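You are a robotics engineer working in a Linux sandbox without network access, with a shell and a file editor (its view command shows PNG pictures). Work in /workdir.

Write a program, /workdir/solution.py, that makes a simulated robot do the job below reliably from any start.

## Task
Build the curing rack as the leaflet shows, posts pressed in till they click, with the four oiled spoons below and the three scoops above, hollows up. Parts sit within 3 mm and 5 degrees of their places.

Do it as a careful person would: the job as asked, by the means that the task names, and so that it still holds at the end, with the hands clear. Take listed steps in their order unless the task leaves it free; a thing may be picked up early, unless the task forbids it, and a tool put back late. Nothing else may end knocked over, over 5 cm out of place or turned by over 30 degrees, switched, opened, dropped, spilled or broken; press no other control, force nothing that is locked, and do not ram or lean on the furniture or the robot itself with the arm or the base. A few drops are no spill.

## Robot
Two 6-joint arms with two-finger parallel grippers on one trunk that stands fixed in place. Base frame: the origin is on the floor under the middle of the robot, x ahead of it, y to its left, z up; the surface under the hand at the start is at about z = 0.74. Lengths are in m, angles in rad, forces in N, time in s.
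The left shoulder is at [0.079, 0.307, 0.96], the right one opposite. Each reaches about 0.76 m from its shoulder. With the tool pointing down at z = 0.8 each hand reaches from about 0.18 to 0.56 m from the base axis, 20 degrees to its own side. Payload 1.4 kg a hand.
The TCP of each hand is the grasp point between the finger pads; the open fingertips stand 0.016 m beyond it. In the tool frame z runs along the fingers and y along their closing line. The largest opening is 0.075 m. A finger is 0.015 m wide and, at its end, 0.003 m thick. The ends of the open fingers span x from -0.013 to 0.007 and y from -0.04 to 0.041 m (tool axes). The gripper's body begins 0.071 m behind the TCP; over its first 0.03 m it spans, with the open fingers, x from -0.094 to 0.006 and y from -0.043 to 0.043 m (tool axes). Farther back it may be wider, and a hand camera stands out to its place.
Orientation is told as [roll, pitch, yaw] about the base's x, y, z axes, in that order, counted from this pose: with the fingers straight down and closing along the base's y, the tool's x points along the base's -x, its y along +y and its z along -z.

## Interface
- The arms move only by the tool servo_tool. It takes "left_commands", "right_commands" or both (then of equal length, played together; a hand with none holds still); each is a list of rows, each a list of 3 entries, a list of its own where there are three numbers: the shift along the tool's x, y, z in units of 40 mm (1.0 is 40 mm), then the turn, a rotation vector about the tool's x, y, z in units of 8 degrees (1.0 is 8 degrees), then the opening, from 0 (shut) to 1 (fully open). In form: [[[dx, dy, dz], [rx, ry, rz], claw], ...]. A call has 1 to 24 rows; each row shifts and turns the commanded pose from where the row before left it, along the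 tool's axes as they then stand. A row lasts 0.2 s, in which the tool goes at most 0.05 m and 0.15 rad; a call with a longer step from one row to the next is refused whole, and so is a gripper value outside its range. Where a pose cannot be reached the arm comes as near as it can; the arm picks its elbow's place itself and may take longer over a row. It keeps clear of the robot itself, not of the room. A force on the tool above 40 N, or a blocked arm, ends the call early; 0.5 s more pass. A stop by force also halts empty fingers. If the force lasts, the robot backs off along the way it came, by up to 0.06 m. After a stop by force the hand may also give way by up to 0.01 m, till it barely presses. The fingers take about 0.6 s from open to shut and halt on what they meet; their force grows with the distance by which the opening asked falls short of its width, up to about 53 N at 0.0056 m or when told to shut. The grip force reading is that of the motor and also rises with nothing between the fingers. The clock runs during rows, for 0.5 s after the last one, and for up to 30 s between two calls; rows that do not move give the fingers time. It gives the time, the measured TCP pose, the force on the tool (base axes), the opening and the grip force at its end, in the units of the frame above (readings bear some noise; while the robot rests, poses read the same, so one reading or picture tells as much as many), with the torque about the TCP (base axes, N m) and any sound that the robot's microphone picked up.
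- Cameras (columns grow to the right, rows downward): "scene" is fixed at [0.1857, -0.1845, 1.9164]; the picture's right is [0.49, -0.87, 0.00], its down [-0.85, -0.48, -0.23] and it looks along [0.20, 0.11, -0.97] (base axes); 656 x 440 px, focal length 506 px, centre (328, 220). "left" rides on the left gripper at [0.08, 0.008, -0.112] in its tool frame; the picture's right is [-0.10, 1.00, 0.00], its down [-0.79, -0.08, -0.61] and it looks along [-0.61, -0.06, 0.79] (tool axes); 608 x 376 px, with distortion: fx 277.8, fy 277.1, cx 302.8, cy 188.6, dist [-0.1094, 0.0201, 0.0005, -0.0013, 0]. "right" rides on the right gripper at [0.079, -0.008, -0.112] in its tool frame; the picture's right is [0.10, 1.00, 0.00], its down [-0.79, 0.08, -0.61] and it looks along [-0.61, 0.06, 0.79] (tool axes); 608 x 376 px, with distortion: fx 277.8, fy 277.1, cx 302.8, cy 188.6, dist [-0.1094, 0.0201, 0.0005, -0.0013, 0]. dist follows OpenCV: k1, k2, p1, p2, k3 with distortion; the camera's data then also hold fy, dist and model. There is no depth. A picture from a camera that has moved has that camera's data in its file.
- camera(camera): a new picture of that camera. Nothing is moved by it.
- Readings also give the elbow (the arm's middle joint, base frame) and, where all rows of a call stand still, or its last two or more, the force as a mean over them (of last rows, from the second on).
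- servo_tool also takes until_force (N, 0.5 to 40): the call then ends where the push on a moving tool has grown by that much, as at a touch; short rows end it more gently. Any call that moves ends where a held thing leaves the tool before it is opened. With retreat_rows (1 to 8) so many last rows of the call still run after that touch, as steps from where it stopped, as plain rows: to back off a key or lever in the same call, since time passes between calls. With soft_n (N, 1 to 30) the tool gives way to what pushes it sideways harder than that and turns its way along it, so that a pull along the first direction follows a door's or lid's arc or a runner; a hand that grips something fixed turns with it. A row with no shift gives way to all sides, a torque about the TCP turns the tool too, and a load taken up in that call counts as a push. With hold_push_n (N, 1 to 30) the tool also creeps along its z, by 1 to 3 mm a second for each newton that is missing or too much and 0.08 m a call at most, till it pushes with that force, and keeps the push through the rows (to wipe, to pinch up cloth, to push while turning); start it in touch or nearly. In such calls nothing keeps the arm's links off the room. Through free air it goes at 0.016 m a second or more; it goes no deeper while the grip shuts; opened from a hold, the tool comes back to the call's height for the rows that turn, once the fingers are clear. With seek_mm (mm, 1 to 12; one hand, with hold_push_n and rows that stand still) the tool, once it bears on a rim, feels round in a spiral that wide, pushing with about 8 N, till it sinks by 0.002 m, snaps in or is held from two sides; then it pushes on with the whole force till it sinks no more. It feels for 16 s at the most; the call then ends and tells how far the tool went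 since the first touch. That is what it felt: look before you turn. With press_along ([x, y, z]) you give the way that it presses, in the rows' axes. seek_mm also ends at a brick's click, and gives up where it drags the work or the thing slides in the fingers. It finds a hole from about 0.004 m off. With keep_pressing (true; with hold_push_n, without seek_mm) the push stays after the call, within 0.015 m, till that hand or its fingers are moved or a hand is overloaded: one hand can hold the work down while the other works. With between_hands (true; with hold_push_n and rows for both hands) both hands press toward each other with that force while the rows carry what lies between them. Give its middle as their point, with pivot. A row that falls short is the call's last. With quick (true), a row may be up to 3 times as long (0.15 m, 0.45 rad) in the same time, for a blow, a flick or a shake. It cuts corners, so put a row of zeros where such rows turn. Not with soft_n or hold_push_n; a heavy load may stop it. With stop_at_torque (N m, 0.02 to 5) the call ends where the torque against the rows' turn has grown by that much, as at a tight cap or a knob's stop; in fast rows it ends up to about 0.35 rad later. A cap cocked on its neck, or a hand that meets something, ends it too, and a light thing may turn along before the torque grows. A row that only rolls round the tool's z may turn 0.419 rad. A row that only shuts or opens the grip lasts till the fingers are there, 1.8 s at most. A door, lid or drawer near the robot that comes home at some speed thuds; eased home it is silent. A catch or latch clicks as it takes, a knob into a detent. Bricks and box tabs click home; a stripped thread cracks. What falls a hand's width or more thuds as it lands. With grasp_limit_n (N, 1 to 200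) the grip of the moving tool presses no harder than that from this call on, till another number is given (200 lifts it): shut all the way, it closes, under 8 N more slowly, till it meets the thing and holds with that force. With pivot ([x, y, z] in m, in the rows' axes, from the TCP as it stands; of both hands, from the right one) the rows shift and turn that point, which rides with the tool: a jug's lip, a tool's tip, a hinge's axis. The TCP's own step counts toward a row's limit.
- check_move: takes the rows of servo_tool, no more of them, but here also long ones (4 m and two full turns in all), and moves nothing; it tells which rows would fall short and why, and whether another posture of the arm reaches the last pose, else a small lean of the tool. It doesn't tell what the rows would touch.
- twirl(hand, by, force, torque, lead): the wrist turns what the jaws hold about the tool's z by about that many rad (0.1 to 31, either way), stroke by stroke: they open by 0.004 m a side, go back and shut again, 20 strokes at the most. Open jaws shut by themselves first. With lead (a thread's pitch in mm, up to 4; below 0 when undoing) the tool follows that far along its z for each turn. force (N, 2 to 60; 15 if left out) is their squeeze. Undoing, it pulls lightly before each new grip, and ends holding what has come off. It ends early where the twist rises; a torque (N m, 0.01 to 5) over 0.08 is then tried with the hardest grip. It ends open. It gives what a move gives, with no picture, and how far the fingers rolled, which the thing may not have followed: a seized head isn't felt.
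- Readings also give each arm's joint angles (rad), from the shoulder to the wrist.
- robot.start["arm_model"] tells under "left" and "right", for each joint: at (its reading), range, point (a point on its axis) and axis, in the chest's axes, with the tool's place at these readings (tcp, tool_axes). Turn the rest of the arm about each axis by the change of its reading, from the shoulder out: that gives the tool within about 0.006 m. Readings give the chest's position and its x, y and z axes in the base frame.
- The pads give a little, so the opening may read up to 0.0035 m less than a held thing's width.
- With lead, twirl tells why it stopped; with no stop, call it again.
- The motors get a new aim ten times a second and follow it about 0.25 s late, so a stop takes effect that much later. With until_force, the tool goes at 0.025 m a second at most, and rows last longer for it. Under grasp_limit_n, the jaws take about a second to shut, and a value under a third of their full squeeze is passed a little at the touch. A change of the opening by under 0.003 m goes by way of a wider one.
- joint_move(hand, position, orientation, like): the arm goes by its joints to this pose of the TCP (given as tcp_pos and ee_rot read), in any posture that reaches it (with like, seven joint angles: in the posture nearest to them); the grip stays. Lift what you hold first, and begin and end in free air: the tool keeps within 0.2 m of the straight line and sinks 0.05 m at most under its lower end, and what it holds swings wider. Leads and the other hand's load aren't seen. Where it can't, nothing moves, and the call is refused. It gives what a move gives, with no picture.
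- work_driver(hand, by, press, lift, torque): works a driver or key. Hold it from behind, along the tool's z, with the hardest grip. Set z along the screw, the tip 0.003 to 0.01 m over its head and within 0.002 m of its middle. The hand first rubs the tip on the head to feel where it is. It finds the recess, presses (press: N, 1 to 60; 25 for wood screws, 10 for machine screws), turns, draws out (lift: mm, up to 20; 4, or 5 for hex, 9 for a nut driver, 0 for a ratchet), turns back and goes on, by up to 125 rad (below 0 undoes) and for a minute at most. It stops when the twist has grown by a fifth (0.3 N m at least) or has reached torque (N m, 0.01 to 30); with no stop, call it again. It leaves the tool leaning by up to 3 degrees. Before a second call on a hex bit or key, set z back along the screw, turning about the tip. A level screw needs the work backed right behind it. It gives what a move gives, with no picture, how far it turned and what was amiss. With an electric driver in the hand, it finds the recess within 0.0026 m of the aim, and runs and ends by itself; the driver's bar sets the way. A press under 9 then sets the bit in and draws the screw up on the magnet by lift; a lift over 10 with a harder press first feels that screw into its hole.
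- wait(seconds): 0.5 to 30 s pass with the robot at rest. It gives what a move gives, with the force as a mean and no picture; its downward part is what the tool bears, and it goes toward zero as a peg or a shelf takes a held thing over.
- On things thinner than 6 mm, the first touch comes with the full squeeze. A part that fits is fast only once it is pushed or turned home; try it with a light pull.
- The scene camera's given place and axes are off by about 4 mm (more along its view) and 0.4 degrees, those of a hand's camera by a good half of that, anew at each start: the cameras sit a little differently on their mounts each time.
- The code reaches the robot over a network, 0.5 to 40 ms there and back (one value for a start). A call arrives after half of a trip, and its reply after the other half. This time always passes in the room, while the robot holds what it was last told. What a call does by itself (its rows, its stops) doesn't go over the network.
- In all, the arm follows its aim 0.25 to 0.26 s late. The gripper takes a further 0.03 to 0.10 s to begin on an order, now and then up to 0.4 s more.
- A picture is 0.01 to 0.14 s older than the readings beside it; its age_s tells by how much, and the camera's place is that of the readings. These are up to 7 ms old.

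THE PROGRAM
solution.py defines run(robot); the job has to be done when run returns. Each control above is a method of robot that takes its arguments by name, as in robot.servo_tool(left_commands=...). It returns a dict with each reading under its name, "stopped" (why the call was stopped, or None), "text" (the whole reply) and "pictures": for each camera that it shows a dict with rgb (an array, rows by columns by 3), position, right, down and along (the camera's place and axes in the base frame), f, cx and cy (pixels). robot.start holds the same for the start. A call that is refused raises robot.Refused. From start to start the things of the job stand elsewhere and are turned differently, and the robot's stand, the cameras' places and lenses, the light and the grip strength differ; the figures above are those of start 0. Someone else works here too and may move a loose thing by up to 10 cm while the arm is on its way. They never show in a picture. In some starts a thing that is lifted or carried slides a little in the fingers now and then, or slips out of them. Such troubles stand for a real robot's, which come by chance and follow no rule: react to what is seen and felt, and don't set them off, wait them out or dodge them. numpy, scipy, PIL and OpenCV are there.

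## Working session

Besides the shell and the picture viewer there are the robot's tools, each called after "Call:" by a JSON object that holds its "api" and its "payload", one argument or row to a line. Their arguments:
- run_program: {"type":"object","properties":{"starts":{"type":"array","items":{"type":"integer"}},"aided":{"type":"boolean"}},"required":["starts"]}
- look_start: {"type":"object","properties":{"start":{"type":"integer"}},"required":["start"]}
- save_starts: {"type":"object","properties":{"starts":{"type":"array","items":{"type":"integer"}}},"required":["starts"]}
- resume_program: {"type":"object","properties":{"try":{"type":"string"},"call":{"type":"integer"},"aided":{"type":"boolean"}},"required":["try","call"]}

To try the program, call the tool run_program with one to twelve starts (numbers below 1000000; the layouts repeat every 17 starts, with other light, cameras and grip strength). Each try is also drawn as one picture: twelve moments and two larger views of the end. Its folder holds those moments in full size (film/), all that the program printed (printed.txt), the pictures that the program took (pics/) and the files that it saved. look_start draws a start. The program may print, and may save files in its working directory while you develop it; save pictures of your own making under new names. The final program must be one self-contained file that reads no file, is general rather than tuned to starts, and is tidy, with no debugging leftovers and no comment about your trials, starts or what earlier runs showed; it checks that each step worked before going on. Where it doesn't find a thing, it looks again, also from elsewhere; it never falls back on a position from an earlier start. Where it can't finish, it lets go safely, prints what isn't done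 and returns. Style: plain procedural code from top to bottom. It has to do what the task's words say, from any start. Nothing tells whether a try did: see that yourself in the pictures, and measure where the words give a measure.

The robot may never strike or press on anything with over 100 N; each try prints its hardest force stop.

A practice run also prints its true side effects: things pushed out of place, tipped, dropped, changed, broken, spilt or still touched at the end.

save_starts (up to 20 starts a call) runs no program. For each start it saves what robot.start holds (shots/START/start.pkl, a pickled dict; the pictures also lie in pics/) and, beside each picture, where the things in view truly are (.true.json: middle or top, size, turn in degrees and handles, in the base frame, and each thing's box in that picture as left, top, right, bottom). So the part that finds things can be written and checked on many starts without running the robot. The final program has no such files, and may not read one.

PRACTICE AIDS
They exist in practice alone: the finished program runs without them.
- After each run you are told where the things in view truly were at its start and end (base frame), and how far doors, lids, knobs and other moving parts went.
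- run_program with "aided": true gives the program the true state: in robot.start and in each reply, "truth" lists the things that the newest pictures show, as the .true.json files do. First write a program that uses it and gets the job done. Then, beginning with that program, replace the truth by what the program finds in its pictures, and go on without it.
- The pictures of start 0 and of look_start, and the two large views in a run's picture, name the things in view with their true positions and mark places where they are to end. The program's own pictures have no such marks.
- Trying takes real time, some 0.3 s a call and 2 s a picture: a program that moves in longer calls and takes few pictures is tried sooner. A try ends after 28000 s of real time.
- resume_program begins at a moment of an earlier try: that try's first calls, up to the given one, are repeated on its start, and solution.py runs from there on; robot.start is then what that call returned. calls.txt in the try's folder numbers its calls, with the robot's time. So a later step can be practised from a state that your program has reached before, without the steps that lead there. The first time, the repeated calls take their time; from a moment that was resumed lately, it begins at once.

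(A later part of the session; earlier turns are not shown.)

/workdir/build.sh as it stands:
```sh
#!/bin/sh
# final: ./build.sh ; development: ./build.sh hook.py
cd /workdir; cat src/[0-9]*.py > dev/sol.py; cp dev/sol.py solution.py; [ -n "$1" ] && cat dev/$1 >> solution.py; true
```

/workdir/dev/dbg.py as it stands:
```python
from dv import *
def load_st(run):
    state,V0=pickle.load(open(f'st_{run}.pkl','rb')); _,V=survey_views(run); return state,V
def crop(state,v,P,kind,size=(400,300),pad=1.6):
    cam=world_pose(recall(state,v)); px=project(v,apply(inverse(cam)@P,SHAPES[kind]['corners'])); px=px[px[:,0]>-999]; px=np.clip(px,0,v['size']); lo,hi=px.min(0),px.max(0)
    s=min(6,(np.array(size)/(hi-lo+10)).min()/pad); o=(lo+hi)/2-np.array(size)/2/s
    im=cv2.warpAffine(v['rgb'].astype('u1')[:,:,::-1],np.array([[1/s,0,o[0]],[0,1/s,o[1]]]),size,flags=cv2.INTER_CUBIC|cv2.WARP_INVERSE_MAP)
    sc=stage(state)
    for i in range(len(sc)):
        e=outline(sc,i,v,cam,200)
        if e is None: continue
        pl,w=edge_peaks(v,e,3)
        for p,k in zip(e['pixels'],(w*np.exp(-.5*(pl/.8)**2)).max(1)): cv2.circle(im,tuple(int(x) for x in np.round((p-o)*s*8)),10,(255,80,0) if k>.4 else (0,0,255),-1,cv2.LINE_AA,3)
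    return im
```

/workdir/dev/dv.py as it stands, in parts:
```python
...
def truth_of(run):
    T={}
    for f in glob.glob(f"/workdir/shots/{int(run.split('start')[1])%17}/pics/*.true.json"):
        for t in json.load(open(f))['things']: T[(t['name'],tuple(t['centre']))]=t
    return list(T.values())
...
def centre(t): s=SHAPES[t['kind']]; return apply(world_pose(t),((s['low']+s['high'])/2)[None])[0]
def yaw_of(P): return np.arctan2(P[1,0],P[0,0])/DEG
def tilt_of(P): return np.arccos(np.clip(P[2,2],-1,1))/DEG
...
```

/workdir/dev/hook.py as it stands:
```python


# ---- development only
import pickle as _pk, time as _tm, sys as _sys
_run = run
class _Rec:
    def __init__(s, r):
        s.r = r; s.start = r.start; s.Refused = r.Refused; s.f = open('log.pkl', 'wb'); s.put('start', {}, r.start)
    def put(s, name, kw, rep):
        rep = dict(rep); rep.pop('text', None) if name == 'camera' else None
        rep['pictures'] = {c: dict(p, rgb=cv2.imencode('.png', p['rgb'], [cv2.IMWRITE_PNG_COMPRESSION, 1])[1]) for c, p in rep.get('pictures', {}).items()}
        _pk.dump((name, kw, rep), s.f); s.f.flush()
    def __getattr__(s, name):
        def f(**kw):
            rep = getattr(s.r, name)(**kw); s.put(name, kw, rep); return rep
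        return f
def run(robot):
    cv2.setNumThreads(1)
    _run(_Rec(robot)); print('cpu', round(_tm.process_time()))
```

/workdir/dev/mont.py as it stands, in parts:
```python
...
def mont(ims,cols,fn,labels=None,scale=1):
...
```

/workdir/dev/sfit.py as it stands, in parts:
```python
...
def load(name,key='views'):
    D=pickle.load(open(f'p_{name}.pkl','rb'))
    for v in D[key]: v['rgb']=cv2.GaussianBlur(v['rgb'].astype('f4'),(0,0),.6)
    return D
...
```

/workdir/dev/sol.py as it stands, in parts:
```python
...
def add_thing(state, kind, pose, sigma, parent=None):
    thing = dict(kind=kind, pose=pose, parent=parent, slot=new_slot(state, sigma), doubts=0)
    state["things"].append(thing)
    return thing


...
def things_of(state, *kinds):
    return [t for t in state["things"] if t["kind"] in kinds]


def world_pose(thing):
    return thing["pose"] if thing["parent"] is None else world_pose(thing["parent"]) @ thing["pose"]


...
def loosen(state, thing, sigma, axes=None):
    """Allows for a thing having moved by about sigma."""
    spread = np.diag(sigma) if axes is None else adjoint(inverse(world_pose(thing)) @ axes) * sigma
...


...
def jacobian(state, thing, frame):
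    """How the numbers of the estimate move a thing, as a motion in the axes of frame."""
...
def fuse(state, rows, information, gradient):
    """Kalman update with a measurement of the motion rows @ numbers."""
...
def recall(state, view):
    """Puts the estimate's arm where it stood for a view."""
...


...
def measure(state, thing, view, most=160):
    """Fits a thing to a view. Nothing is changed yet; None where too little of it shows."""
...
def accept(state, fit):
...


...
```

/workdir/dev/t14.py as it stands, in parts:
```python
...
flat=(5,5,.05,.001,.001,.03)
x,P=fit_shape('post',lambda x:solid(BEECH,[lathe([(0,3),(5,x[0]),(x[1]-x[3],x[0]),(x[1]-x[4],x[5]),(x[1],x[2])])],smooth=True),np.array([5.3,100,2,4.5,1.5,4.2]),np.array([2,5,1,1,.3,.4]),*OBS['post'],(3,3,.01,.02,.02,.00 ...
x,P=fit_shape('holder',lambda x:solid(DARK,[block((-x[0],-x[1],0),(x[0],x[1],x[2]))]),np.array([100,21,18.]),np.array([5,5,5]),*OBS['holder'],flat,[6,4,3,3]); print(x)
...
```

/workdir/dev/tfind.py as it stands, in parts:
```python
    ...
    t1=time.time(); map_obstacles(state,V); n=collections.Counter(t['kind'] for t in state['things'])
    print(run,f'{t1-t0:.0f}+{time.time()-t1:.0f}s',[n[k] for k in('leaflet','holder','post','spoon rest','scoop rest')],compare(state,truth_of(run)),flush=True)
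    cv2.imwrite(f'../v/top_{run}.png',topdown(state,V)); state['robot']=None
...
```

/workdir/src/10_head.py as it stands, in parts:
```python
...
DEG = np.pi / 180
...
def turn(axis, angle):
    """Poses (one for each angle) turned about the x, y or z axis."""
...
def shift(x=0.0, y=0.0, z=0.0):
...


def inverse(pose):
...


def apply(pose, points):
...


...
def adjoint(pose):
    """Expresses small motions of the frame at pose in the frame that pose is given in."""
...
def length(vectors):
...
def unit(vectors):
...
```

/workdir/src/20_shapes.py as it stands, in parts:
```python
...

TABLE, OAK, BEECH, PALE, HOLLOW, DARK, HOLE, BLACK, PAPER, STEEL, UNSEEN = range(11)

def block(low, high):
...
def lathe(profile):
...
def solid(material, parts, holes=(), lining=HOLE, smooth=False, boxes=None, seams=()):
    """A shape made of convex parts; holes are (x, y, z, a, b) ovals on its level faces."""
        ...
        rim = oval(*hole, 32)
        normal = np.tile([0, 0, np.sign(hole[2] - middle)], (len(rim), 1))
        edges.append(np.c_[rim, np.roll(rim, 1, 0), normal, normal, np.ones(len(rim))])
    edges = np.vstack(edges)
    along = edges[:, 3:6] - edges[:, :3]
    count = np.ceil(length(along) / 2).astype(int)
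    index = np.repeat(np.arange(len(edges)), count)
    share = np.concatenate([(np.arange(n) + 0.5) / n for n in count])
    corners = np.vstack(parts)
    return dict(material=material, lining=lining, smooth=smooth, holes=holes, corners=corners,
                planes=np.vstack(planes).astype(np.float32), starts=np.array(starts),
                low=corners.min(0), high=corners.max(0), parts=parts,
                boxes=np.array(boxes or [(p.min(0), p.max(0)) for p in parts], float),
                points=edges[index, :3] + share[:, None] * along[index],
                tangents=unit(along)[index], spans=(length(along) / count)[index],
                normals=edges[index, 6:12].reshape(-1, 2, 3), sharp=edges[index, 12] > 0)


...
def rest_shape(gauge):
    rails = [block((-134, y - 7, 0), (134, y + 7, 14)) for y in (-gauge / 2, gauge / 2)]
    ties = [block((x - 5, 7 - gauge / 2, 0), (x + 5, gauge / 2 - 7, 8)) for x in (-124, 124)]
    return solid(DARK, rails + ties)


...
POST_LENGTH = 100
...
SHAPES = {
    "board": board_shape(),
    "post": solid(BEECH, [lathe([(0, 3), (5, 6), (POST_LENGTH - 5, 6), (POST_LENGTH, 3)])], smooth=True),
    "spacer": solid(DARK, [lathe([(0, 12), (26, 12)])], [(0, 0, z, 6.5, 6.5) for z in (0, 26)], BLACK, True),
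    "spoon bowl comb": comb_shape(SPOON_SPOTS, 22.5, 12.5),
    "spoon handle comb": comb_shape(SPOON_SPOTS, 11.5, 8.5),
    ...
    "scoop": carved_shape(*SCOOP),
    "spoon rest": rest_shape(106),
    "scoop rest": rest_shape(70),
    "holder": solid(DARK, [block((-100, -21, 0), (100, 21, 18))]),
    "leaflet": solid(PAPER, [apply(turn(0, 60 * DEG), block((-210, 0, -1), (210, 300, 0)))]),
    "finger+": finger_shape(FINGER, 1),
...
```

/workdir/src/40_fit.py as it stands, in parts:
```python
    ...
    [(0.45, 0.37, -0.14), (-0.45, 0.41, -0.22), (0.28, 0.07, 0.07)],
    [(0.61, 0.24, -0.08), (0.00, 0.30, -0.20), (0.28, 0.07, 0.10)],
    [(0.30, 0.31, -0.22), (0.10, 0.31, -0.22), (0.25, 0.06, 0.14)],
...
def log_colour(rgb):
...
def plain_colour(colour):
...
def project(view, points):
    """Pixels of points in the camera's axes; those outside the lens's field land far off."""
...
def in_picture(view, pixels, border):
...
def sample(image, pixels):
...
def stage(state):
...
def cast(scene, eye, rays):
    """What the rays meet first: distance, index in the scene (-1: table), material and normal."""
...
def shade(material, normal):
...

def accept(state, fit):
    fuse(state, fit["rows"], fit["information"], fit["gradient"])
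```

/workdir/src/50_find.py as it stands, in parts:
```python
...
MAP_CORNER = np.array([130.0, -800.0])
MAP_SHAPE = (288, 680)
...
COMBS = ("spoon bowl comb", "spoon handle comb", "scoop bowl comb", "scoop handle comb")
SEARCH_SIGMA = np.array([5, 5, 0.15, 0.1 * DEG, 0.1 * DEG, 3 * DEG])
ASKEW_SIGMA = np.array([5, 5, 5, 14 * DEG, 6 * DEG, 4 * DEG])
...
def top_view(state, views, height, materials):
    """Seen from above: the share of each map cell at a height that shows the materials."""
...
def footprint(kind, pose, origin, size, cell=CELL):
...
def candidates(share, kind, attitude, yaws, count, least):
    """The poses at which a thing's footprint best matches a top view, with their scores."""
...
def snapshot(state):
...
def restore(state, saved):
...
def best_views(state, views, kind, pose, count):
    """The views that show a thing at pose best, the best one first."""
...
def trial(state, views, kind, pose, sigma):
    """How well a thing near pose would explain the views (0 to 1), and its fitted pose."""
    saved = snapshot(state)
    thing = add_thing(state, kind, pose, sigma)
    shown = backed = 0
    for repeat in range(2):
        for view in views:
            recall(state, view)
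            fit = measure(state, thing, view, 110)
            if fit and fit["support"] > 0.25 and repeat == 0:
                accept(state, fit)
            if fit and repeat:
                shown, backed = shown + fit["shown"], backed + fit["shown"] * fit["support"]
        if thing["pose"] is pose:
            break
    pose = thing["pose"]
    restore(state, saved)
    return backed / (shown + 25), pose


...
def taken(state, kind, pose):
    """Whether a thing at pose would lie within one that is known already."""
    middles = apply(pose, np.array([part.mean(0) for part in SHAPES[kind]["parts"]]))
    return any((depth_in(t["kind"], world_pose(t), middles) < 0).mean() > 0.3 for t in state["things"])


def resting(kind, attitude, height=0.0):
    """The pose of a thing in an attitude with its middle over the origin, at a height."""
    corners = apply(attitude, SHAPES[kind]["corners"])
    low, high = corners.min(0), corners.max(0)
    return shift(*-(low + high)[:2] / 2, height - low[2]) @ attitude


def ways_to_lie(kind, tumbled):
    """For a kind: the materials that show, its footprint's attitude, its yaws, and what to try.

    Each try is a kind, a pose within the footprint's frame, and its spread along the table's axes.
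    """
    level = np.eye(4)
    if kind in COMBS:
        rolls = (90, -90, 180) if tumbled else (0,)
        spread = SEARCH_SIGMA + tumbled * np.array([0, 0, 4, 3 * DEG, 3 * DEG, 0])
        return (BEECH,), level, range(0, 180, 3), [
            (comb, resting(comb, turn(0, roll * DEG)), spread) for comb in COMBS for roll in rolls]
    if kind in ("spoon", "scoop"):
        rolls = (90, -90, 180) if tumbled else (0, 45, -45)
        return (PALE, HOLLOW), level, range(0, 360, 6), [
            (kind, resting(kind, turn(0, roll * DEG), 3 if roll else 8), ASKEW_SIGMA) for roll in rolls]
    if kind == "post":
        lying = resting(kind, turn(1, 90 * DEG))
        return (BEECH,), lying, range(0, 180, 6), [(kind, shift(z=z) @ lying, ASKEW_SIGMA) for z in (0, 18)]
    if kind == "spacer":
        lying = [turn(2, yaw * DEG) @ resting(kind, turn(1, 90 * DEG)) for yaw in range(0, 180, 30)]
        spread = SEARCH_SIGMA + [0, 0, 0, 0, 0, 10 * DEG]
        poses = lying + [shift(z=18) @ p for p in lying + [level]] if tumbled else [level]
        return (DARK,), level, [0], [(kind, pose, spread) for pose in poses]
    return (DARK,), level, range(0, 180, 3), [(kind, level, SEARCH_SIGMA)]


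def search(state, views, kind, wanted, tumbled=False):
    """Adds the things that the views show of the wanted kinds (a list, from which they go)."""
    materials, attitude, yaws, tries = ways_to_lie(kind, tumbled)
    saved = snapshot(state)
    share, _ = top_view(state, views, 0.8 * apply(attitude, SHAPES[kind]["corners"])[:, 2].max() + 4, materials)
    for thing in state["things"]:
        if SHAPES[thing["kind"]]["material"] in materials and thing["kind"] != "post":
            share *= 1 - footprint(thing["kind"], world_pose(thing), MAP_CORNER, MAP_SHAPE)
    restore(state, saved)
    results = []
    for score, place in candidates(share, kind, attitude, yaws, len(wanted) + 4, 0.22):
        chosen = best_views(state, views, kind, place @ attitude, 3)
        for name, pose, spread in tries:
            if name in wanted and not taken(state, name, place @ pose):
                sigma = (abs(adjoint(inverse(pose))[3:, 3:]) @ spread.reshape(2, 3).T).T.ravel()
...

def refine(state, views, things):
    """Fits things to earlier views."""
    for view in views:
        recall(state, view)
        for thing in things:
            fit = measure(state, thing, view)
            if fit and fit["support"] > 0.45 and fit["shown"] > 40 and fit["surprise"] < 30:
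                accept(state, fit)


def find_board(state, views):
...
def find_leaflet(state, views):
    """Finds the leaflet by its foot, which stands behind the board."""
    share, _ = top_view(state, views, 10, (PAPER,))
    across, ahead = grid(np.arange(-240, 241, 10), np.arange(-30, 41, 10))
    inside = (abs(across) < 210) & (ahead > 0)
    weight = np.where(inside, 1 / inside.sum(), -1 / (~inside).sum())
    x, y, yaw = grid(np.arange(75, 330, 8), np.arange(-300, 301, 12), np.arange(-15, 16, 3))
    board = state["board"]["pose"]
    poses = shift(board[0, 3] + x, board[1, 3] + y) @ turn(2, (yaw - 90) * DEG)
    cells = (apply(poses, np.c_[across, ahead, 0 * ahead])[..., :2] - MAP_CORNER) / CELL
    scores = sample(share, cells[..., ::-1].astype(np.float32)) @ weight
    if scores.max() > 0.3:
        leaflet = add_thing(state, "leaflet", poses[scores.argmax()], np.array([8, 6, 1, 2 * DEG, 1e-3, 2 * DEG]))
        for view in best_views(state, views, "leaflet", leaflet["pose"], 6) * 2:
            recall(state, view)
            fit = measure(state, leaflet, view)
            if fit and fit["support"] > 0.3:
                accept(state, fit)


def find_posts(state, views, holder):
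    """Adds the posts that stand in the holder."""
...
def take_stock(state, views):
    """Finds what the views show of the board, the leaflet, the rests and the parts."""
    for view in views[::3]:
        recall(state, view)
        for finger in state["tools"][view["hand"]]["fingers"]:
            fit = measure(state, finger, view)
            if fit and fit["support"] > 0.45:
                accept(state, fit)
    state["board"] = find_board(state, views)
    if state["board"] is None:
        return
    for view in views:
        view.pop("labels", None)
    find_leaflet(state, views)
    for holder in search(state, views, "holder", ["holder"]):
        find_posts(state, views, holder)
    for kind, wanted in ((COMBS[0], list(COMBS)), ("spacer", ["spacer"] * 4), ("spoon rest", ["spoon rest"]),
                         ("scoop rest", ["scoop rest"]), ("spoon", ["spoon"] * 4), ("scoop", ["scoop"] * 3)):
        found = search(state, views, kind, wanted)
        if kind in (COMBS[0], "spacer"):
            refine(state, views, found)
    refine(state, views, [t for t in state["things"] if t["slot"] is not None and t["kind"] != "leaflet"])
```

View /workdir/v/a.png

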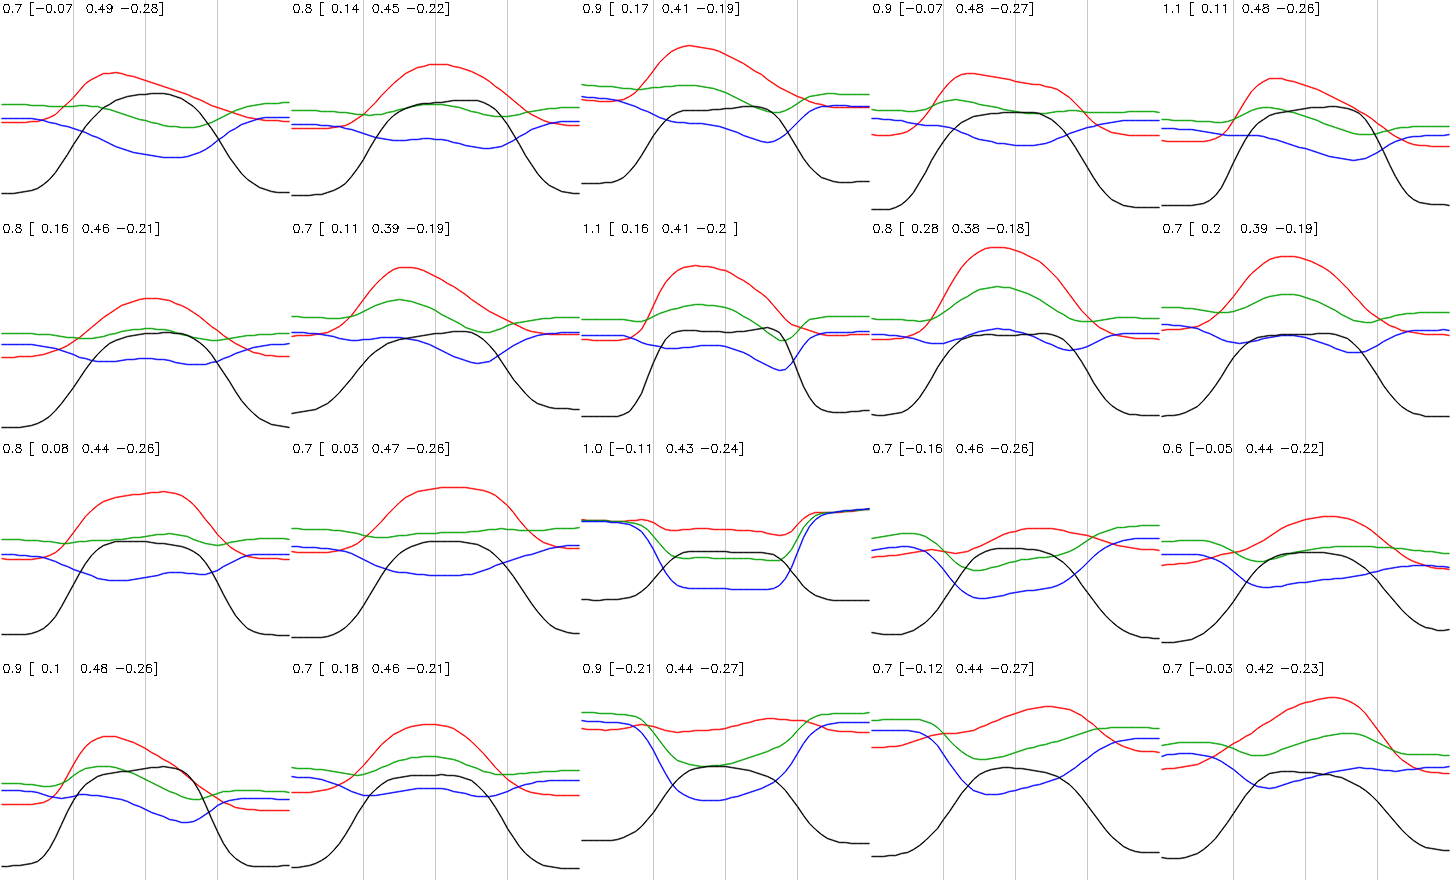

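```bash
cd /workdir; python - <<'E'
p='src/20_shapes.py'; s=open(p).read()
s=s.replace("TABLE, OAK, BEECH, PALE, HOLLOW, DARK, HOLE, BLACK, PAPER, STEEL, UNSEEN = range(11)","TABLE, OAK, BEECH, DOWEL, PALE, HOLLOW, DARK, HOLE, BLACK, PAPER, STEEL, UNSEEN = range(12)")
s=s.replace('''block((-134, y - 7, 0), (134, y + 7, 14))''','''block((-135, y - 7, 0), (135, y + 7, 13.5))''')
s=s.replace('''block((x - 5, 7 - gauge / 2, 0), (x + 5, gauge / 2 - 7, 8)) for x in (-124, 124)''','''block((x - 7, 7 - gauge / 2, 0), (x + 7, gauge / 2 - 7, 5)) for x in (-125, 125)''')
s=s.replace("rest_shape(106)","rest_shape(107)").replace("rest_shape(70)","rest_shape(71)").replace("block((-100, -21, 0), (100, 21, 18))","block((-100, -20, 0), (100, 20, 18))")
s=s.replace('''solid(BEECH, [lathe([(0, 3), (5, 6), (POST_LENGTH - 5, 6), (POST_LENGTH, 3)])], smooth=True)''','''solid(DOWEL, [lathe([(0, 2), (1.5, 4.4), (5, 6), (95, 6), (98.5, 4.4), (100, 2)])], smooth=True)''')
s=s.replace('''solid(PAPER, [apply(turn(0, 60 * DEG), block((-210, 0, -1), (210, 300, 0)))])''','''solid(PAPER, [block((-210, 0, -1), (210, 300, 0))], boxes=[((-215, -5, -150), (215, 305, 2))])''')
open(p,'w').write(s)
p='src/40_fit.py'; s=open(p).read()
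s=s.replace('''    [(0.61, 0.24, -0.08)''','''    [(0.50, 0.37, -0.15), (-0.05, 0.45, -0.25), (0.30, 0.08, 0.08)],
    [(0.61, 0.24, -0.08)''')
open(p,'w').write(s)
p='src/50_find.py'; s=open(p).read()
s=s.replace('''        leaflet = add_thing(state, "leaflet", poses[scores.argmax()], np.array([8, 6, 1, 2 * DEG, 1e-3, 2 * DEG]))
''','''        foot = poses[scores.argmax()]
        leaflet = add_thing(state, "leaflet", foot @ turn(0, 60 * DEG), np.zeros(6))
        loosen(state, leaflet, np.array([8, 6, 1, 2 * DEG, 0, 2 * DEG]), foot)
''')
old=s[s.index('def ways_to_lie('):s.index('def refine(')]
new='''def ways_to_lie(kind, tumbled):
    """For a kind: the materials that show, its footprint's attitude, its yaws, and what to try.

    Each try is a kind, a pose within the footprint's frame, and its spread along the table's axes.
    """
    level = np.eye(4)
    if kind in COMBS:
        rolls = (90, -90, 180) if tumbled else (0,)
        spread = SEARCH_SIGMA + tumbled * np.array([0, 0, 4, 3 * DEG, 3 * DEG, 0])
        return (BEECH, PALE), level, range(0, 180, 3), [
            (comb, resting(comb, turn(0, roll * DEG)), spread) for comb in COMBS for roll in rolls]
    if kind in ("spoon", "scoop"):
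        rolls = (90, -90, 180) if tumbled else (0, 45, -45)
        return (PALE, HOLLOW), level, range(0, 360, 6), [
            (kind, resting(kind, turn(0, roll * DEG), 3 if roll else 8), ASKEW_SIGMA) for roll in rolls]
    if kind == "post":
        lying = resting(kind, turn(1, 90 * DEG))
        return (BEECH,), lying, range(0, 180, 6), [(kind, shift(z=z) @ lying, ASKEW_SIGMA) for z in (0, 18)]
    if kind == "spacer":
        lying = [turn(2, yaw * DEG) @ resting(kind, turn(1, 90 * DEG)) for yaw in range(0, 180, 30)]
        spread = SEARCH_SIGMA + [0, 0, 0, 0, 0, 10 * DEG]
        poses = lying + [shift(z=18) @ p for p in lying + [level]] if tumbled else [level]
        return (DARK,), level, [0], [(kind, pose, spread) for pose in poses]
    return (DARK,), level, range(0, 180, 3), [(kind, level, SEARCH_SIGMA * [2, 1, 1, 1, 1, 1])]


def missing(state):
    """The kinds of the things that are not accounted for, one entry for each thing."""
    return [kind for kind, count in STOCK.items() for _ in range(count - len(things_of(state, kind)))]


def search(state, views, outlines, tumbled=False):
    """Adds the missing things that the views show; those of the given outlines compete."""
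    saved, wanted, results = snapshot(state), missing(state), []
    for kind in outlines:
        materials, attitude, yaws, tries = ways_to_lie(kind, tumbled)
        tries = [t for t in tries if t[0] in wanted]
        if not tries:
            continue
        height = 0.8 * apply(attitude, SHAPES[kind]["corners"])[:, 2].max() + 4
        share, _ = top_view(state, views, height, materials)
        for thing in state["things"]:
            if SHAPES[thing["kind"]]["material"] in materials:
                share *= 1 - footprint(thing["kind"], world_pose(thing), MAP_CORNER, MAP_SHAPE)
        count = sum(wanted.count(name) for name in {t[0] for t in tries}) + 4
        for score, place in candidates(share, kind, attitude, yaws, count, 0.2):
            chosen = best_views(state, views, kind, place @ attitude, 3)
            for name, pose, spread in tries:
                if not taken(state, name, place @ pose):
                    sigma = (abs(adjoint(inverse(pose))[3:, 3:]) @ spread.reshape(2, 3).T).T.ravel()
                    results.append((name, sigma) + trial(state, chosen, name, place @ pose, sigma))
    restore(state, saved)
    found = []
    for name, sigma, support, pose in sorted(results, key=lambda r: -r[2]):
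        if support > 0.4 and name in missing(state) and not taken(state, name, pose):
            found.append(add_thing(state, name, pose, np.minimum(sigma, np.repeat([2, 5 * DEG], 3))))
            found[-1]["first"] = support
    refine(state, views, found)
    return found


'''
s=s.replace(old,new)
s=s.replace('''SEARCH_SIGMA = np.array([5, 5, 0.15''','''STOCK = {"post": 4, "spacer": 4, "spoon": 4, "scoop": 3, "holder": 1, "spoon rest": 1, "scoop rest": 1,
         **dict.fromkeys(COMBS, 1)}
SEARCH_SIGMA = np.array([5, 5, 0.15''',1)
old=s[s.index('    for holder in search(state, views, "holder"'):]
new='''    for _ in range(2):
        for outlines in (COMBS[:1], ["spacer"], ["spoon", "scoop"], ["holder", "spoon rest", "scoop rest"]):
            for thing in search(state, views, outlines):
                if thing["kind"] == "holder":
                    find_posts(state, views, thing)
    refine(state, views, [t for t in state["things"] if t["slot"] is not None and t["kind"] != "leaflet"])


'''
s=s.replace(old,new)
open(p,'w').write(s)
p='dev/tfind.py'; s=open(p).read()
s=s.replace("[n[k] for k in('leaflet','holder','post','spoon rest','scoop rest')]","n['leaflet'],missing(state),[(t['kind'],round(float(t['first']),2)) for t in state['things'] if t.get('first',1)<.52]")
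open(p,'w').write(s)
E
./build.sh; cd dev; sed -i 's/solid(BEECH,\[lathe/solid(DOWEL,[lathe/; /^x,P=fit_shape(.holder/,$d; s/; print(\[round(tilt_of.*//' t14.py; (python tfind.py 006_start3{4,5,6,7,8} > o1.txt 2>&1 &) ; python t14.py; python tfind.py 006_start{39,40,41,42}; sleep 25; cat o1.txt
```

```text
post 111 support 0.6398358099547534
[  5.82 100.27   2.     5.8    1.38   4.05]
006_start39 52+7s 1 [] [] rms 1.1 gauge [5.   3.08] 0.22 MISSING scoop; spoon[-0.3  2.1 -1.9] dyaw 0.2 tilt 1/0
006_start40 54+7s 1 [] [] rms 1.4 gauge [1.53 4.04] 0.38 MISSING scoop; scoop[ 1.8  1.3 -3.9] dyaw 0.9 tilt 2/0
006_start41 45+6s 1 [] [('scoop', 0.5), ('spoon', 0.48)] rms 0.9 gauge [ 5.62 -3.27] -0.80 
006_start42 43+6s 1 [] [('scoop', 0.51), ('scoop', 0.5), ('scoop', 0.47)] rms 1.3 gauge [ 3.01 -3.42] 0.24 spoon[-1.3  1.  -2. ] dyaw -0.8 tilt 1/0; scoop[ 1.2  0.5 -2.3] dyaw 0.1 tilt 51/50
006_start34 51+7s 1 [] [('scoop', 0.42)] rms 0.8 gauge [-0.7  12.46] 1.96 MISSING scoop
006_start35 50+9s 1 [] [('spacer', 0.42)] rms 1.1 gauge [-5.69 -0.07] -0.26 scoop[ 0.7  1.2 -2.4] dyaw 0.0 tilt 2/0
006_start36 47+7s 1 ['post', 'post', 'post', 'post'] [('scoop', 0.41), ('holder', 0.45)] rms 1.1 gauge [ 1.21 10.62] 1.50 
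006_start37 42+5s 1 [] [] rms 0.9 gauge [3.43 2.35] 0.13 
```

```bash
cd /workdir/dev; cat o1.txt | tail -1; cat > t11.py <<'E'
from dbg import *
ims=[]
for n in (39,40,34,42,36):
    run=f'006_start{n}'; state,V=load_st(run)
    print(n,[(np.round(np.array(t['centre'])*1000-[0,0,740]),t['yaw'],t['tilt'],t['size']) for t in truth_of(run) if 'scoop'==t['name'][-5:]])
    print([(centre(t).round(),round(yaw_of(t['pose'])),round(tilt_of(t['pose'])),round(t['first'],2)) for t in things_of(state,'scoop')])
    for t in sorted(things_of(state,'scoop'),key=lambda t:t['first'])[:2]:
        for v in best_views(state,V,'scoop',t['pose'],2):
            recall(state,v); f=measure(state,t,v)
            if f: accept(state,f)
            ims.append(crop(state,v,t['pose'],'scoop',pad=1.3))
mont(ims,4,'../v/a.png')
E
python t11.py
```

```text
006_start37 42+5s 1 [] [] rms 0.9 gauge [3.43 2.35] 0.13 
39 [(array([532., 598.,  17.]), -103.0, 9, [0.114, 0.049, 0.02]), (array([642., 481.,  18.]), -166.0, 9, [0.114, 0.049, 0.02]), (array([629., 381.,  24.]), 154.0, 0, [0.114, 0.049, 0.02])]
[(array([625., 378.,  23.]), 154, 1, np.float64(0.62)), (array([639., 478.,  17.]), -165, 9, np.float64(0.61)), (array([645., 488.,  -0.]), -164, 8, np.float64(0.54))]
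40 [(array([691., 478.,  10.]), -118.0, 0, [0.114, 0.049, 0.02]), (array([598., 369.,  24.]), -4.0, 0, [0.114, 0.049, 0.02]), (array([587., 477.,  18.]), -77.0, 27, [0.114, 0.049, 0.02])]
[(array([694., 474.,   6.]), -117, 2, np.float64(0.64)), (array([704., 477.,  -4.]), -116, 7, np.float64(0.61)), (array([599., 363.,  23.]), -4, 0, np.float64(0.59))]
34 [(array([616., 366.,  24.]), 22.0, 0, [0.114, 0.049, 0.02]), (array([676., 237.,  20.]), 177.0, 11, [0.114, 0.049, 0.02]), (array([611., 161.,  24.]), -5.0, 0, [0.114, 0.049, 0.02])]
[(array([630., 348.,  23.]), 20, 1, np.float64(0.57)), (array([618., 142.,  23.]), -7, 1, np.float64(0.56)), (array([402., 114.,   5.]), -14, 42, np.float64(0.42))]
42 [(array([571., 584.,  10.]), -70.0, 0, [0.114, 0.049, 0.02]), (array([591., 430.,  15.]), -94.0, 50, [0.114, 0.049, 0.02]), (array([538., 302.,  24.]), -2.0, 0, [0.114, 0.049, 0.02])]
[(array([590., 433.,  13.]), -94, 51, np.float64(0.51)), (array([537., 305.,  23.]), -1, 0, np.float64(0.5)), (array([571., 588.,   8.]), -70, 1, np.float64(0.47))]
36 [(array([582., 633.,  10.]), -69.0, 0, [0.114, 0.049, 0.02]), (array([612., 419.,  10.]), 166.0, 0, [0.114, 0.049, 0.02]), (array([509., 361.,  24.]), -7.0, 0, [0.114, 0.049, 0.02])]
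[(array([618., 403.,   9.]), 166, 1, np.float64(0.67)), (array([514., 347.,  23.]), -8, 0, np.float64(0.59)), (array([594., 618.,   8.]), -71, 1, np.float64(0.41))]
```

View /workdir/v/a.png

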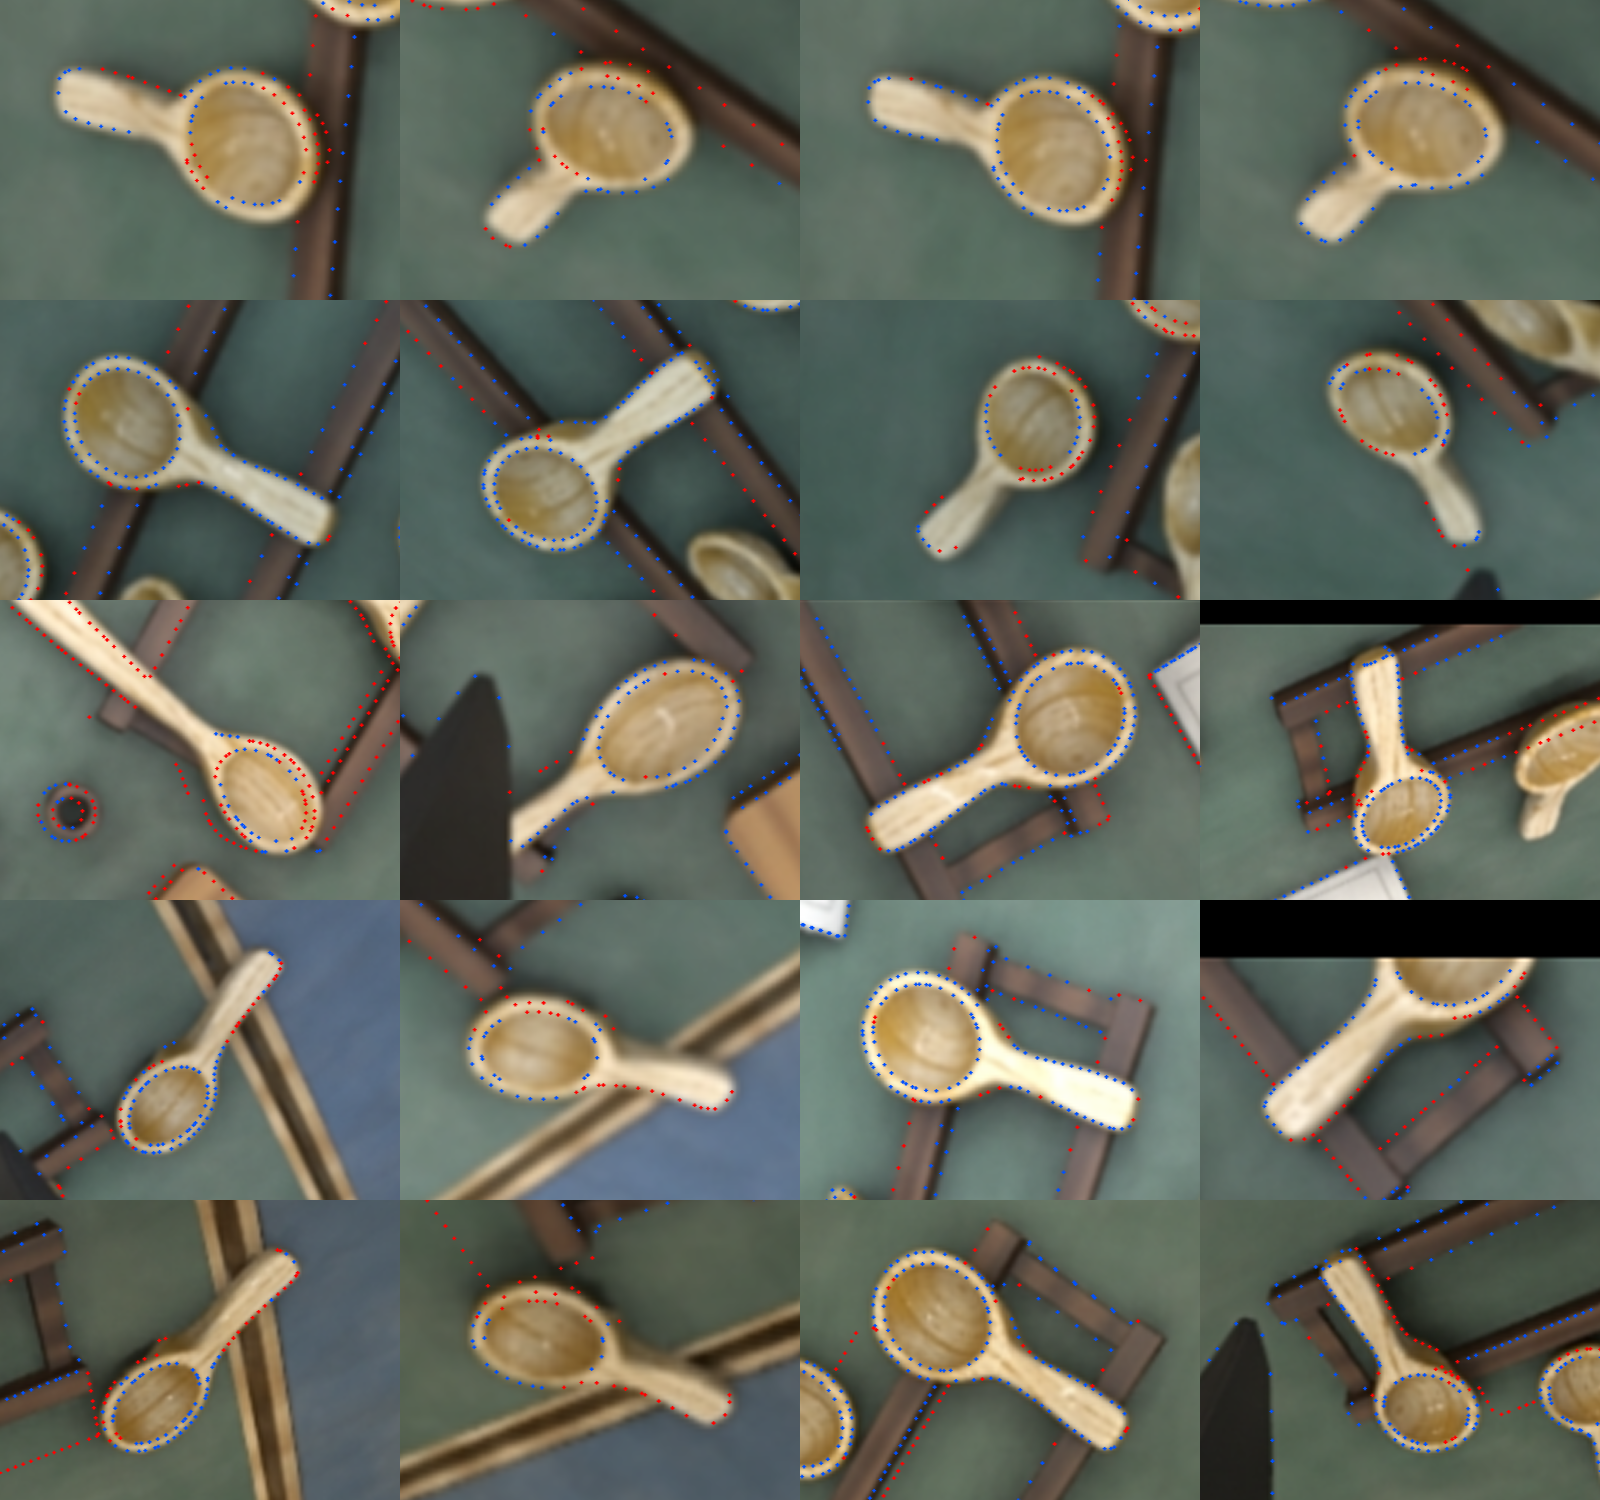

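```bash
cd /workdir; python - <<'E'
p='src/50_find.py'; s=open(p).read()
s=s.replace('''def resting(kind''','''def lowest_point(kind, pose):
    corners = apply(pose, SHAPES[kind]["corners"])
    return corners[corners[:, 2].argmin()]


def ground(state, thing):
    """Takes into account that a thing cannot reach into the table."""
    point = lowest_point(thing["kind"], world_pose(thing))
    if point[2] < -0.5:
        information = np.diag([0, 0, 4.0, 0, 0, 0])
        fuse(state, jacobian(state, thing, shift(*point)), information, information[2] * -point[2])


def resting(kind''',1)
s=s.replace('''                accept(state, fit)
            if fit and repeat:''','''                accept(state, fit)
                ground(state, thing)
            if fit and repeat:''')
s=s.replace('''fit["surprise"] < 30:
                accept(state, fit)
''','''fit["surprise"] < 30:
                accept(state, fit)
                ground(state, thing)
''')
s=s.replace('''world_pose(t), middles) < 0).mean() > 0.3 for t in state["things"])''','''world_pose(t), middles) < 2).mean() > 0.3 for t in state["things"])''')
s=s.replace('''        if support > 0.4 and name in missing(state) and not taken(state, name, pose):''','''        real = support > 0.4 and lowest_point(name, pose)[2] > -4
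        if real and name in missing(state) and not taken(state, name, pose):''')
open(p,'w').write(s)
E
./build.sh; cd dev; cat > t11.py <<'E'
from dbg import *
ims=[]
run='006_start36'; state,V=load_st(run); t=things_of(state,'holder')[0]; print(t['pose'])
for v in best_views(state,V,'holder',t['pose'],4): ims.append(crop(state,v,t['pose'],'holder',pad=1.3))
for k in ('holder',):
    sh=top_view(state,V,18,(DARK,))[0]; ims.append(cv2.cvtColor((sh[:300,100:500]*255).astype('u1'),cv2.COLOR_GRAY2BGR)); ims[-1]=cv2.resize(ims[-1],(400,300))
    print([(round(float(s),2),p[:2,3],yaw_of(p)) for s,p in candidates(sh,'holder',np.eye(4),range(0,180,3),6,.2)])
mont(ims,3,'../v/a.png')
E
python t11.py
```

```text
[[  0.14  -0.99  -0.   571.72]
 [  0.99   0.14  -0.   464.57]
 [  0.    -0.     1.    -0.2 ]
 [  0.     0.     0.     1.  ]]
[(0.66, array([ 410., -345.]), np.float64(0.0)), (0.5, array([160., 520.]), np.float64(74.99999867197056)), (0.41, array([555., 465.]), np.float64(86.99999900590097)), (0.38, array([160., -45.]), np.float64(96.00000267144338)), (0.38, array([490., 470.]), np.float64(78.00000217054775)), (0.35, array([160.,  80.]), np.float64(84.00000233751295))]
```

View /workdir/v/a.png

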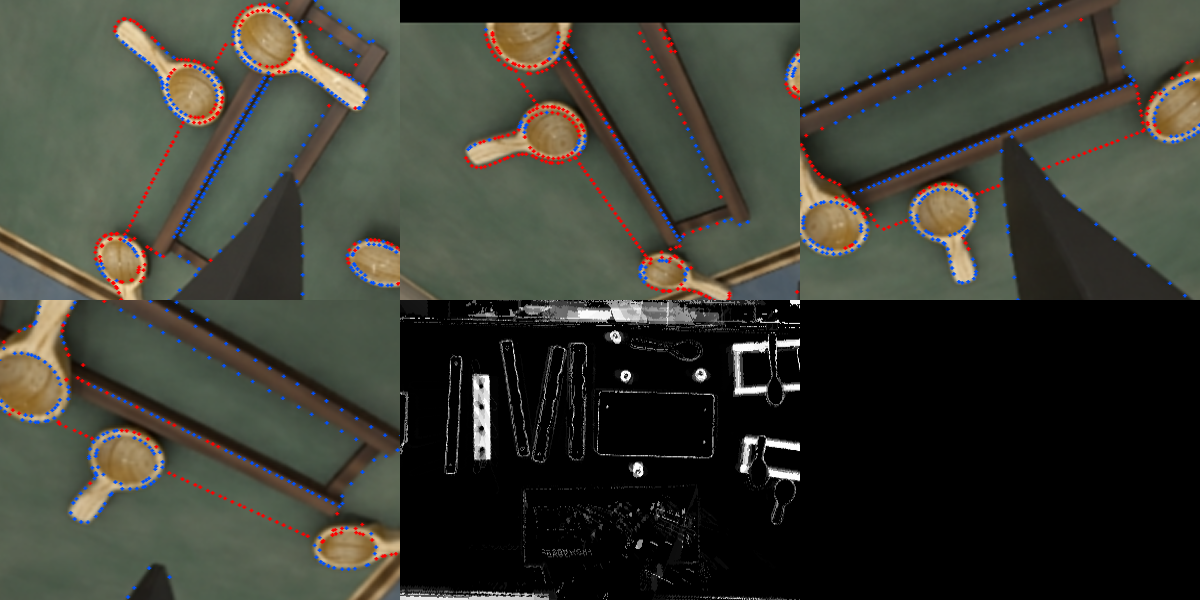

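```bash
cd /workdir; python - <<'E'
p='src/20_shapes.py'; s=open(p).read()
s=s.replace('''    corners = np.vstack(parts)
    return dict(material''','''    corners = np.vstack(parts)
    boxes = np.array(boxes or [(p.min(0), p.max(0)) for p in parts], float)
    planes, starts = np.vstack(planes).astype(np.float32), np.array(starts)
    scatter = np.random.default_rng(0).uniform(corners.min(0), corners.max(0), (800, 3))
    inside = np.maximum.reduceat(scatter @ planes[:, :3].T + planes[:, 3], starts, 1).min(1) < -0.4
    return dict(material''')
s=s.replace('''                planes=np.vstack(planes).astype(np.float32), starts=np.array(starts),
                low=corners.min(0), high=corners.max(0), parts=parts,
                boxes=np.array(boxes or [(p.min(0), p.max(0)) for p in parts], float),
''','''                planes=planes, starts=starts, low=corners.min(0), high=corners.max(0),
                parts=parts, boxes=boxes, inside=scatter[inside][:100],
''')
open(p,'w').write(s)
p='src/40_fit.py'; s=open(p).read()
s=s.replace('''def accept(state, fit):''','''def presence(state, thing, view):
    """Of 100 points in a thing, how many show like it in a view, and how many like the background."""
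    camera = world_pose(state["tools"][view["hand"]]["camera"])
    points = apply(world_pose(thing), SHAPES[thing["kind"]]["inside"])
    pixels = project(view, apply(inverse(camera), points))
    shown = in_picture(view, pixels, 3)
    if not shown.any():
        return 0, 0
    rays = unit(points[shown] - camera[:3, 3])
    others = [entry for entry in stage(state) if entry[0] is not thing]
    front, behind = cast([(thing, world_pose(thing))], camera[:3, 3], rays), cast(others, camera[:3, 3], rays)
    seen = log_colour(sample(view["rgb"], pixels[None, shown])[0])
    own, other = [log_colour(np.minimum(plain_colour(shade(*hit[2:]) + view["table"]), 255)) for hit in (front, behind)]
    spread = [0.6, 0.08, 0.12]
    telling = (front[0] < behind[0]) & (length((own - other) / spread) > 2) & (behind[2] != UNSEEN)
    alike = length((seen - own) / spread) < length((seen - other) / spread)
    return (telling & alike).sum(), (telling & ~alike).sum()


def accept(state, fit):''')
open(p,'w').write(s)
p='src/50_find.py'; s=open(p).read()
s=s.replace('''    shown = backed = 0
''','''    shown, backed, votes = 0, 0, np.zeros(2)
''')
s=s.replace('''backed + fit["shown"] * fit["support"]
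''','''backed + fit["shown"] * fit["support"]
                votes += presence(state, thing, view)
''')
s=s.replace('''    return backed / (shown + 25), pose''','''    state.setdefault("debug", []).append((kind, backed / (shown + 25), votes, pose))
    return backed / (shown + 25) * min(1, (votes[0] + 1) / (votes.sum() + 1) / 0.9) ** 2, pose''')
s=s.replace("real = support > 0.4 and","real = support > 0.33 and")
open(p,'w').write(s)
E
./build.sh; cd dev; (python tfind.py 006_start3{4,5,6,7} > o1.txt 2>&1 &) ; python tfind.py 006_start{38,39,40,41,42};  cat o1.txt; cat > t11.py <<'E'
from dv import *
for n in (34,36,42):
    state,V=pickle.load(open(f'st_006_start{n}.pkl','rb'))
    print(n,' '.join(f"{k[:5]+k[6:7]}{'*' if any(t['kind']==k and length(t['pose'][:3,3]-P[:3,3])<6 for t in state['things']) else ''}:{s:.2f}/{v[0]/(v.sum()+1e-9):.2f}" for k,s,v,P in state['debug'] if s>.3 and k not in COMBS))
E
python t11.py
```

```text
006_start38 46+6s 1 [] [('spoon', 0.51)] rms 0.7 gauge [2.95 3.65] 0.20 
006_start39 45+6s 1 [] [('scoop', 0.48)] rms 0.8 gauge [5.2 2.8] 0.17 
006_start40 48+6s 1 [] [('scoop', 0.44)] rms 0.7 gauge [0.85 3.98] 0.44 
006_start41 42+6s 1 [] [('scoop', 0.49), ('spoon', 0.47), ('spoon', 0.44)] rms 0.7 gauge [ 5.67 -3.3 ] -0.83 
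006_start42 44+6s 1 [] [('scoop', 0.5), ('scoop', 0.49), ('scoop', 0.45)] rms 0.6 gauge [ 3.21 -3.4 ] 0.22 
006_start34 44+6s 1 [] [('scoop', 0.35)] rms 0.7 gauge [-0.68 12.3 ] 1.95 MISSING scoop; spoon[ 0.6 -0.1  0.7] dyaw -0.8 tilt 7/0
006_start35 44+6s 1 ['spacer'] [] rms 0.7 gauge [-6.07  0.15] -0.20 MISSING spacer; MISSING spoon
006_start36 47+6s 1 ['post', 'post', 'post', 'post', 'holder'] [('scoop', 0.43)] rms 0.8 gauge [ 1.26 10.55] 1.49 spoon[-0.8  1.   0. ] dyaw 0.6 tilt 5/0
006_start37 45+6s 1 [] [] rms 0.6 gauge [3.43 2.37] 0.13 
34 space*:0.83/0.96 space*:0.59/0.87 space*:0.67/0.93 space*:0.75/0.99 spoon*:0.75/1.00 spoon*:0.61/1.00 spoon*:0.74/1.00 spoon*:0.67/1.00 spoon*:0.68/1.00 spoon*:0.68/1.00 spoon*:0.68/1.00 spoon*:0.67/1.00 spoon*:0.68/1.00 spoon*:0.63/1.00 spoon*:0.63/1.00 spoon*:0.63/1.00 scoop:0.57/1.00 scoop:0.56/1.00 scoop*:0.56/1.00 scoop*:0.55/1.00 scoop*:0.55/1.00 scoop:0.56/1.00 scoop:0.38/0.98 scoop:0.38/0.95 scoop*:0.32/0.95 scoop*:0.35/0.94 scoop:0.34/0.97 scoop:0.33/0.91 scoop:0.34/0.97 scoop:0.30/0.97 scoop:0.35/0.85 scoop:0.30/0.95 holde*:0.65/1.00 holde*:0.66/1.00 holde:0.41/0.62 spoonr*:0.55/0.99 spoonr*:0.53/0.99 spoonr:0.34/0.78 spoonr:0.37/0.67 spoonr:0.45/0.72 scoopr*:0.66/0.99 scoopr:0.53/0.73 scoopr:0.37/0.68 scoopr:0.37/0.67
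36 space*:0.75/1.00 space*:0.70/0.95 space*:0.65/0.89 space*:0.79/0.97 spoon*:0.64/1.00 spoon*:0.62/1.00 spoon*:0.62/0.99 spoon*:0.66/1.00 spoon*:0.63/0.94 spoon*:0.54/1.00 spoon*:0.67/1.00 spoon*:0.67/1.00 spoon*:0.67/1.00 spoon*:0.60/1.00 spoon*:0.59/1.00 spoon*:0.60/1.00 spoon:0.35/0.79 spoon:0.35/0.69 spoon:0.35/0.77 scoop*:0.59/1.00 scoop*:0.59/1.00 scoop*:0.58/1.00 scoop*:0.67/1.00 scoop*:0.66/1.00 scoop:0.43/1.00 scoop:0.43/0.94 scoop:0.43/0.95 scoop:0.35/0.99 scoop:0.37/0.96 scoop*:0.43/1.00 scoop*:0.38/1.00 scoop:0.39/0.95 scoop:0.34/0.92 scoop:0.42/0.89 scoop:0.42/0.96 holde:0.50/0.51 holde:0.39/0.54 spoonr*:0.65/0.98 spoonr:0.44/0.87 spoonr:0.47/0.57 spoonr:0.36/0.73 spoonr:0.32/0.49 scoopr*:0.75/0.99 scoopr:0.59/0.78 scoopr:0.53/0.79 scoopr:0.39/0.60 scoopr:0.41/0.56
42 space*:0.79/0.96 space*:0.70/0.95 space*:0.73/0.94 space*:0.66/0.85 spoon*:0.74/1.00 spoon*:0.74/1.00 spoon*:0.69/1.00 spoon*:0.61/1.00 spoon*:0.59/1.00 spoon*:0.57/1.00 spoon*:0.59/1.00 spoon*:0.60/1.00 spoon*:0.58/1.00 spoon*:0.56/1.00 spoon*:0.56/1.00 spoon*:0.57/1.00 scoop*:0.50/1.00 scoop*:0.50/0.98 scoop:0.30/0.92 scoop:0.33/0.97 scoop:0.33/0.93 scoop:0.33/0.93 scoop:0.31/0.96 scoop:0.33/0.99 scoop*:0.45/1.00 scoop:0.38/0.90 scoop:0.43/0.94 scoop:0.35/0.84 scoop*:0.48/0.98 scoop*:0.49/1.00 holde*:0.59/0.99 holde:0.44/0.67 holde:0.42/0.56 spoonr*:0.56/0.95 spoonr:0.46/0.68 spoonr:0.33/0.73 spoonr:0.33/0.45 scoopr*:0.76/0.99 scoopr:0.60/0.81 scoopr:0.55/0.85 scoopr:0.41/0.67
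```

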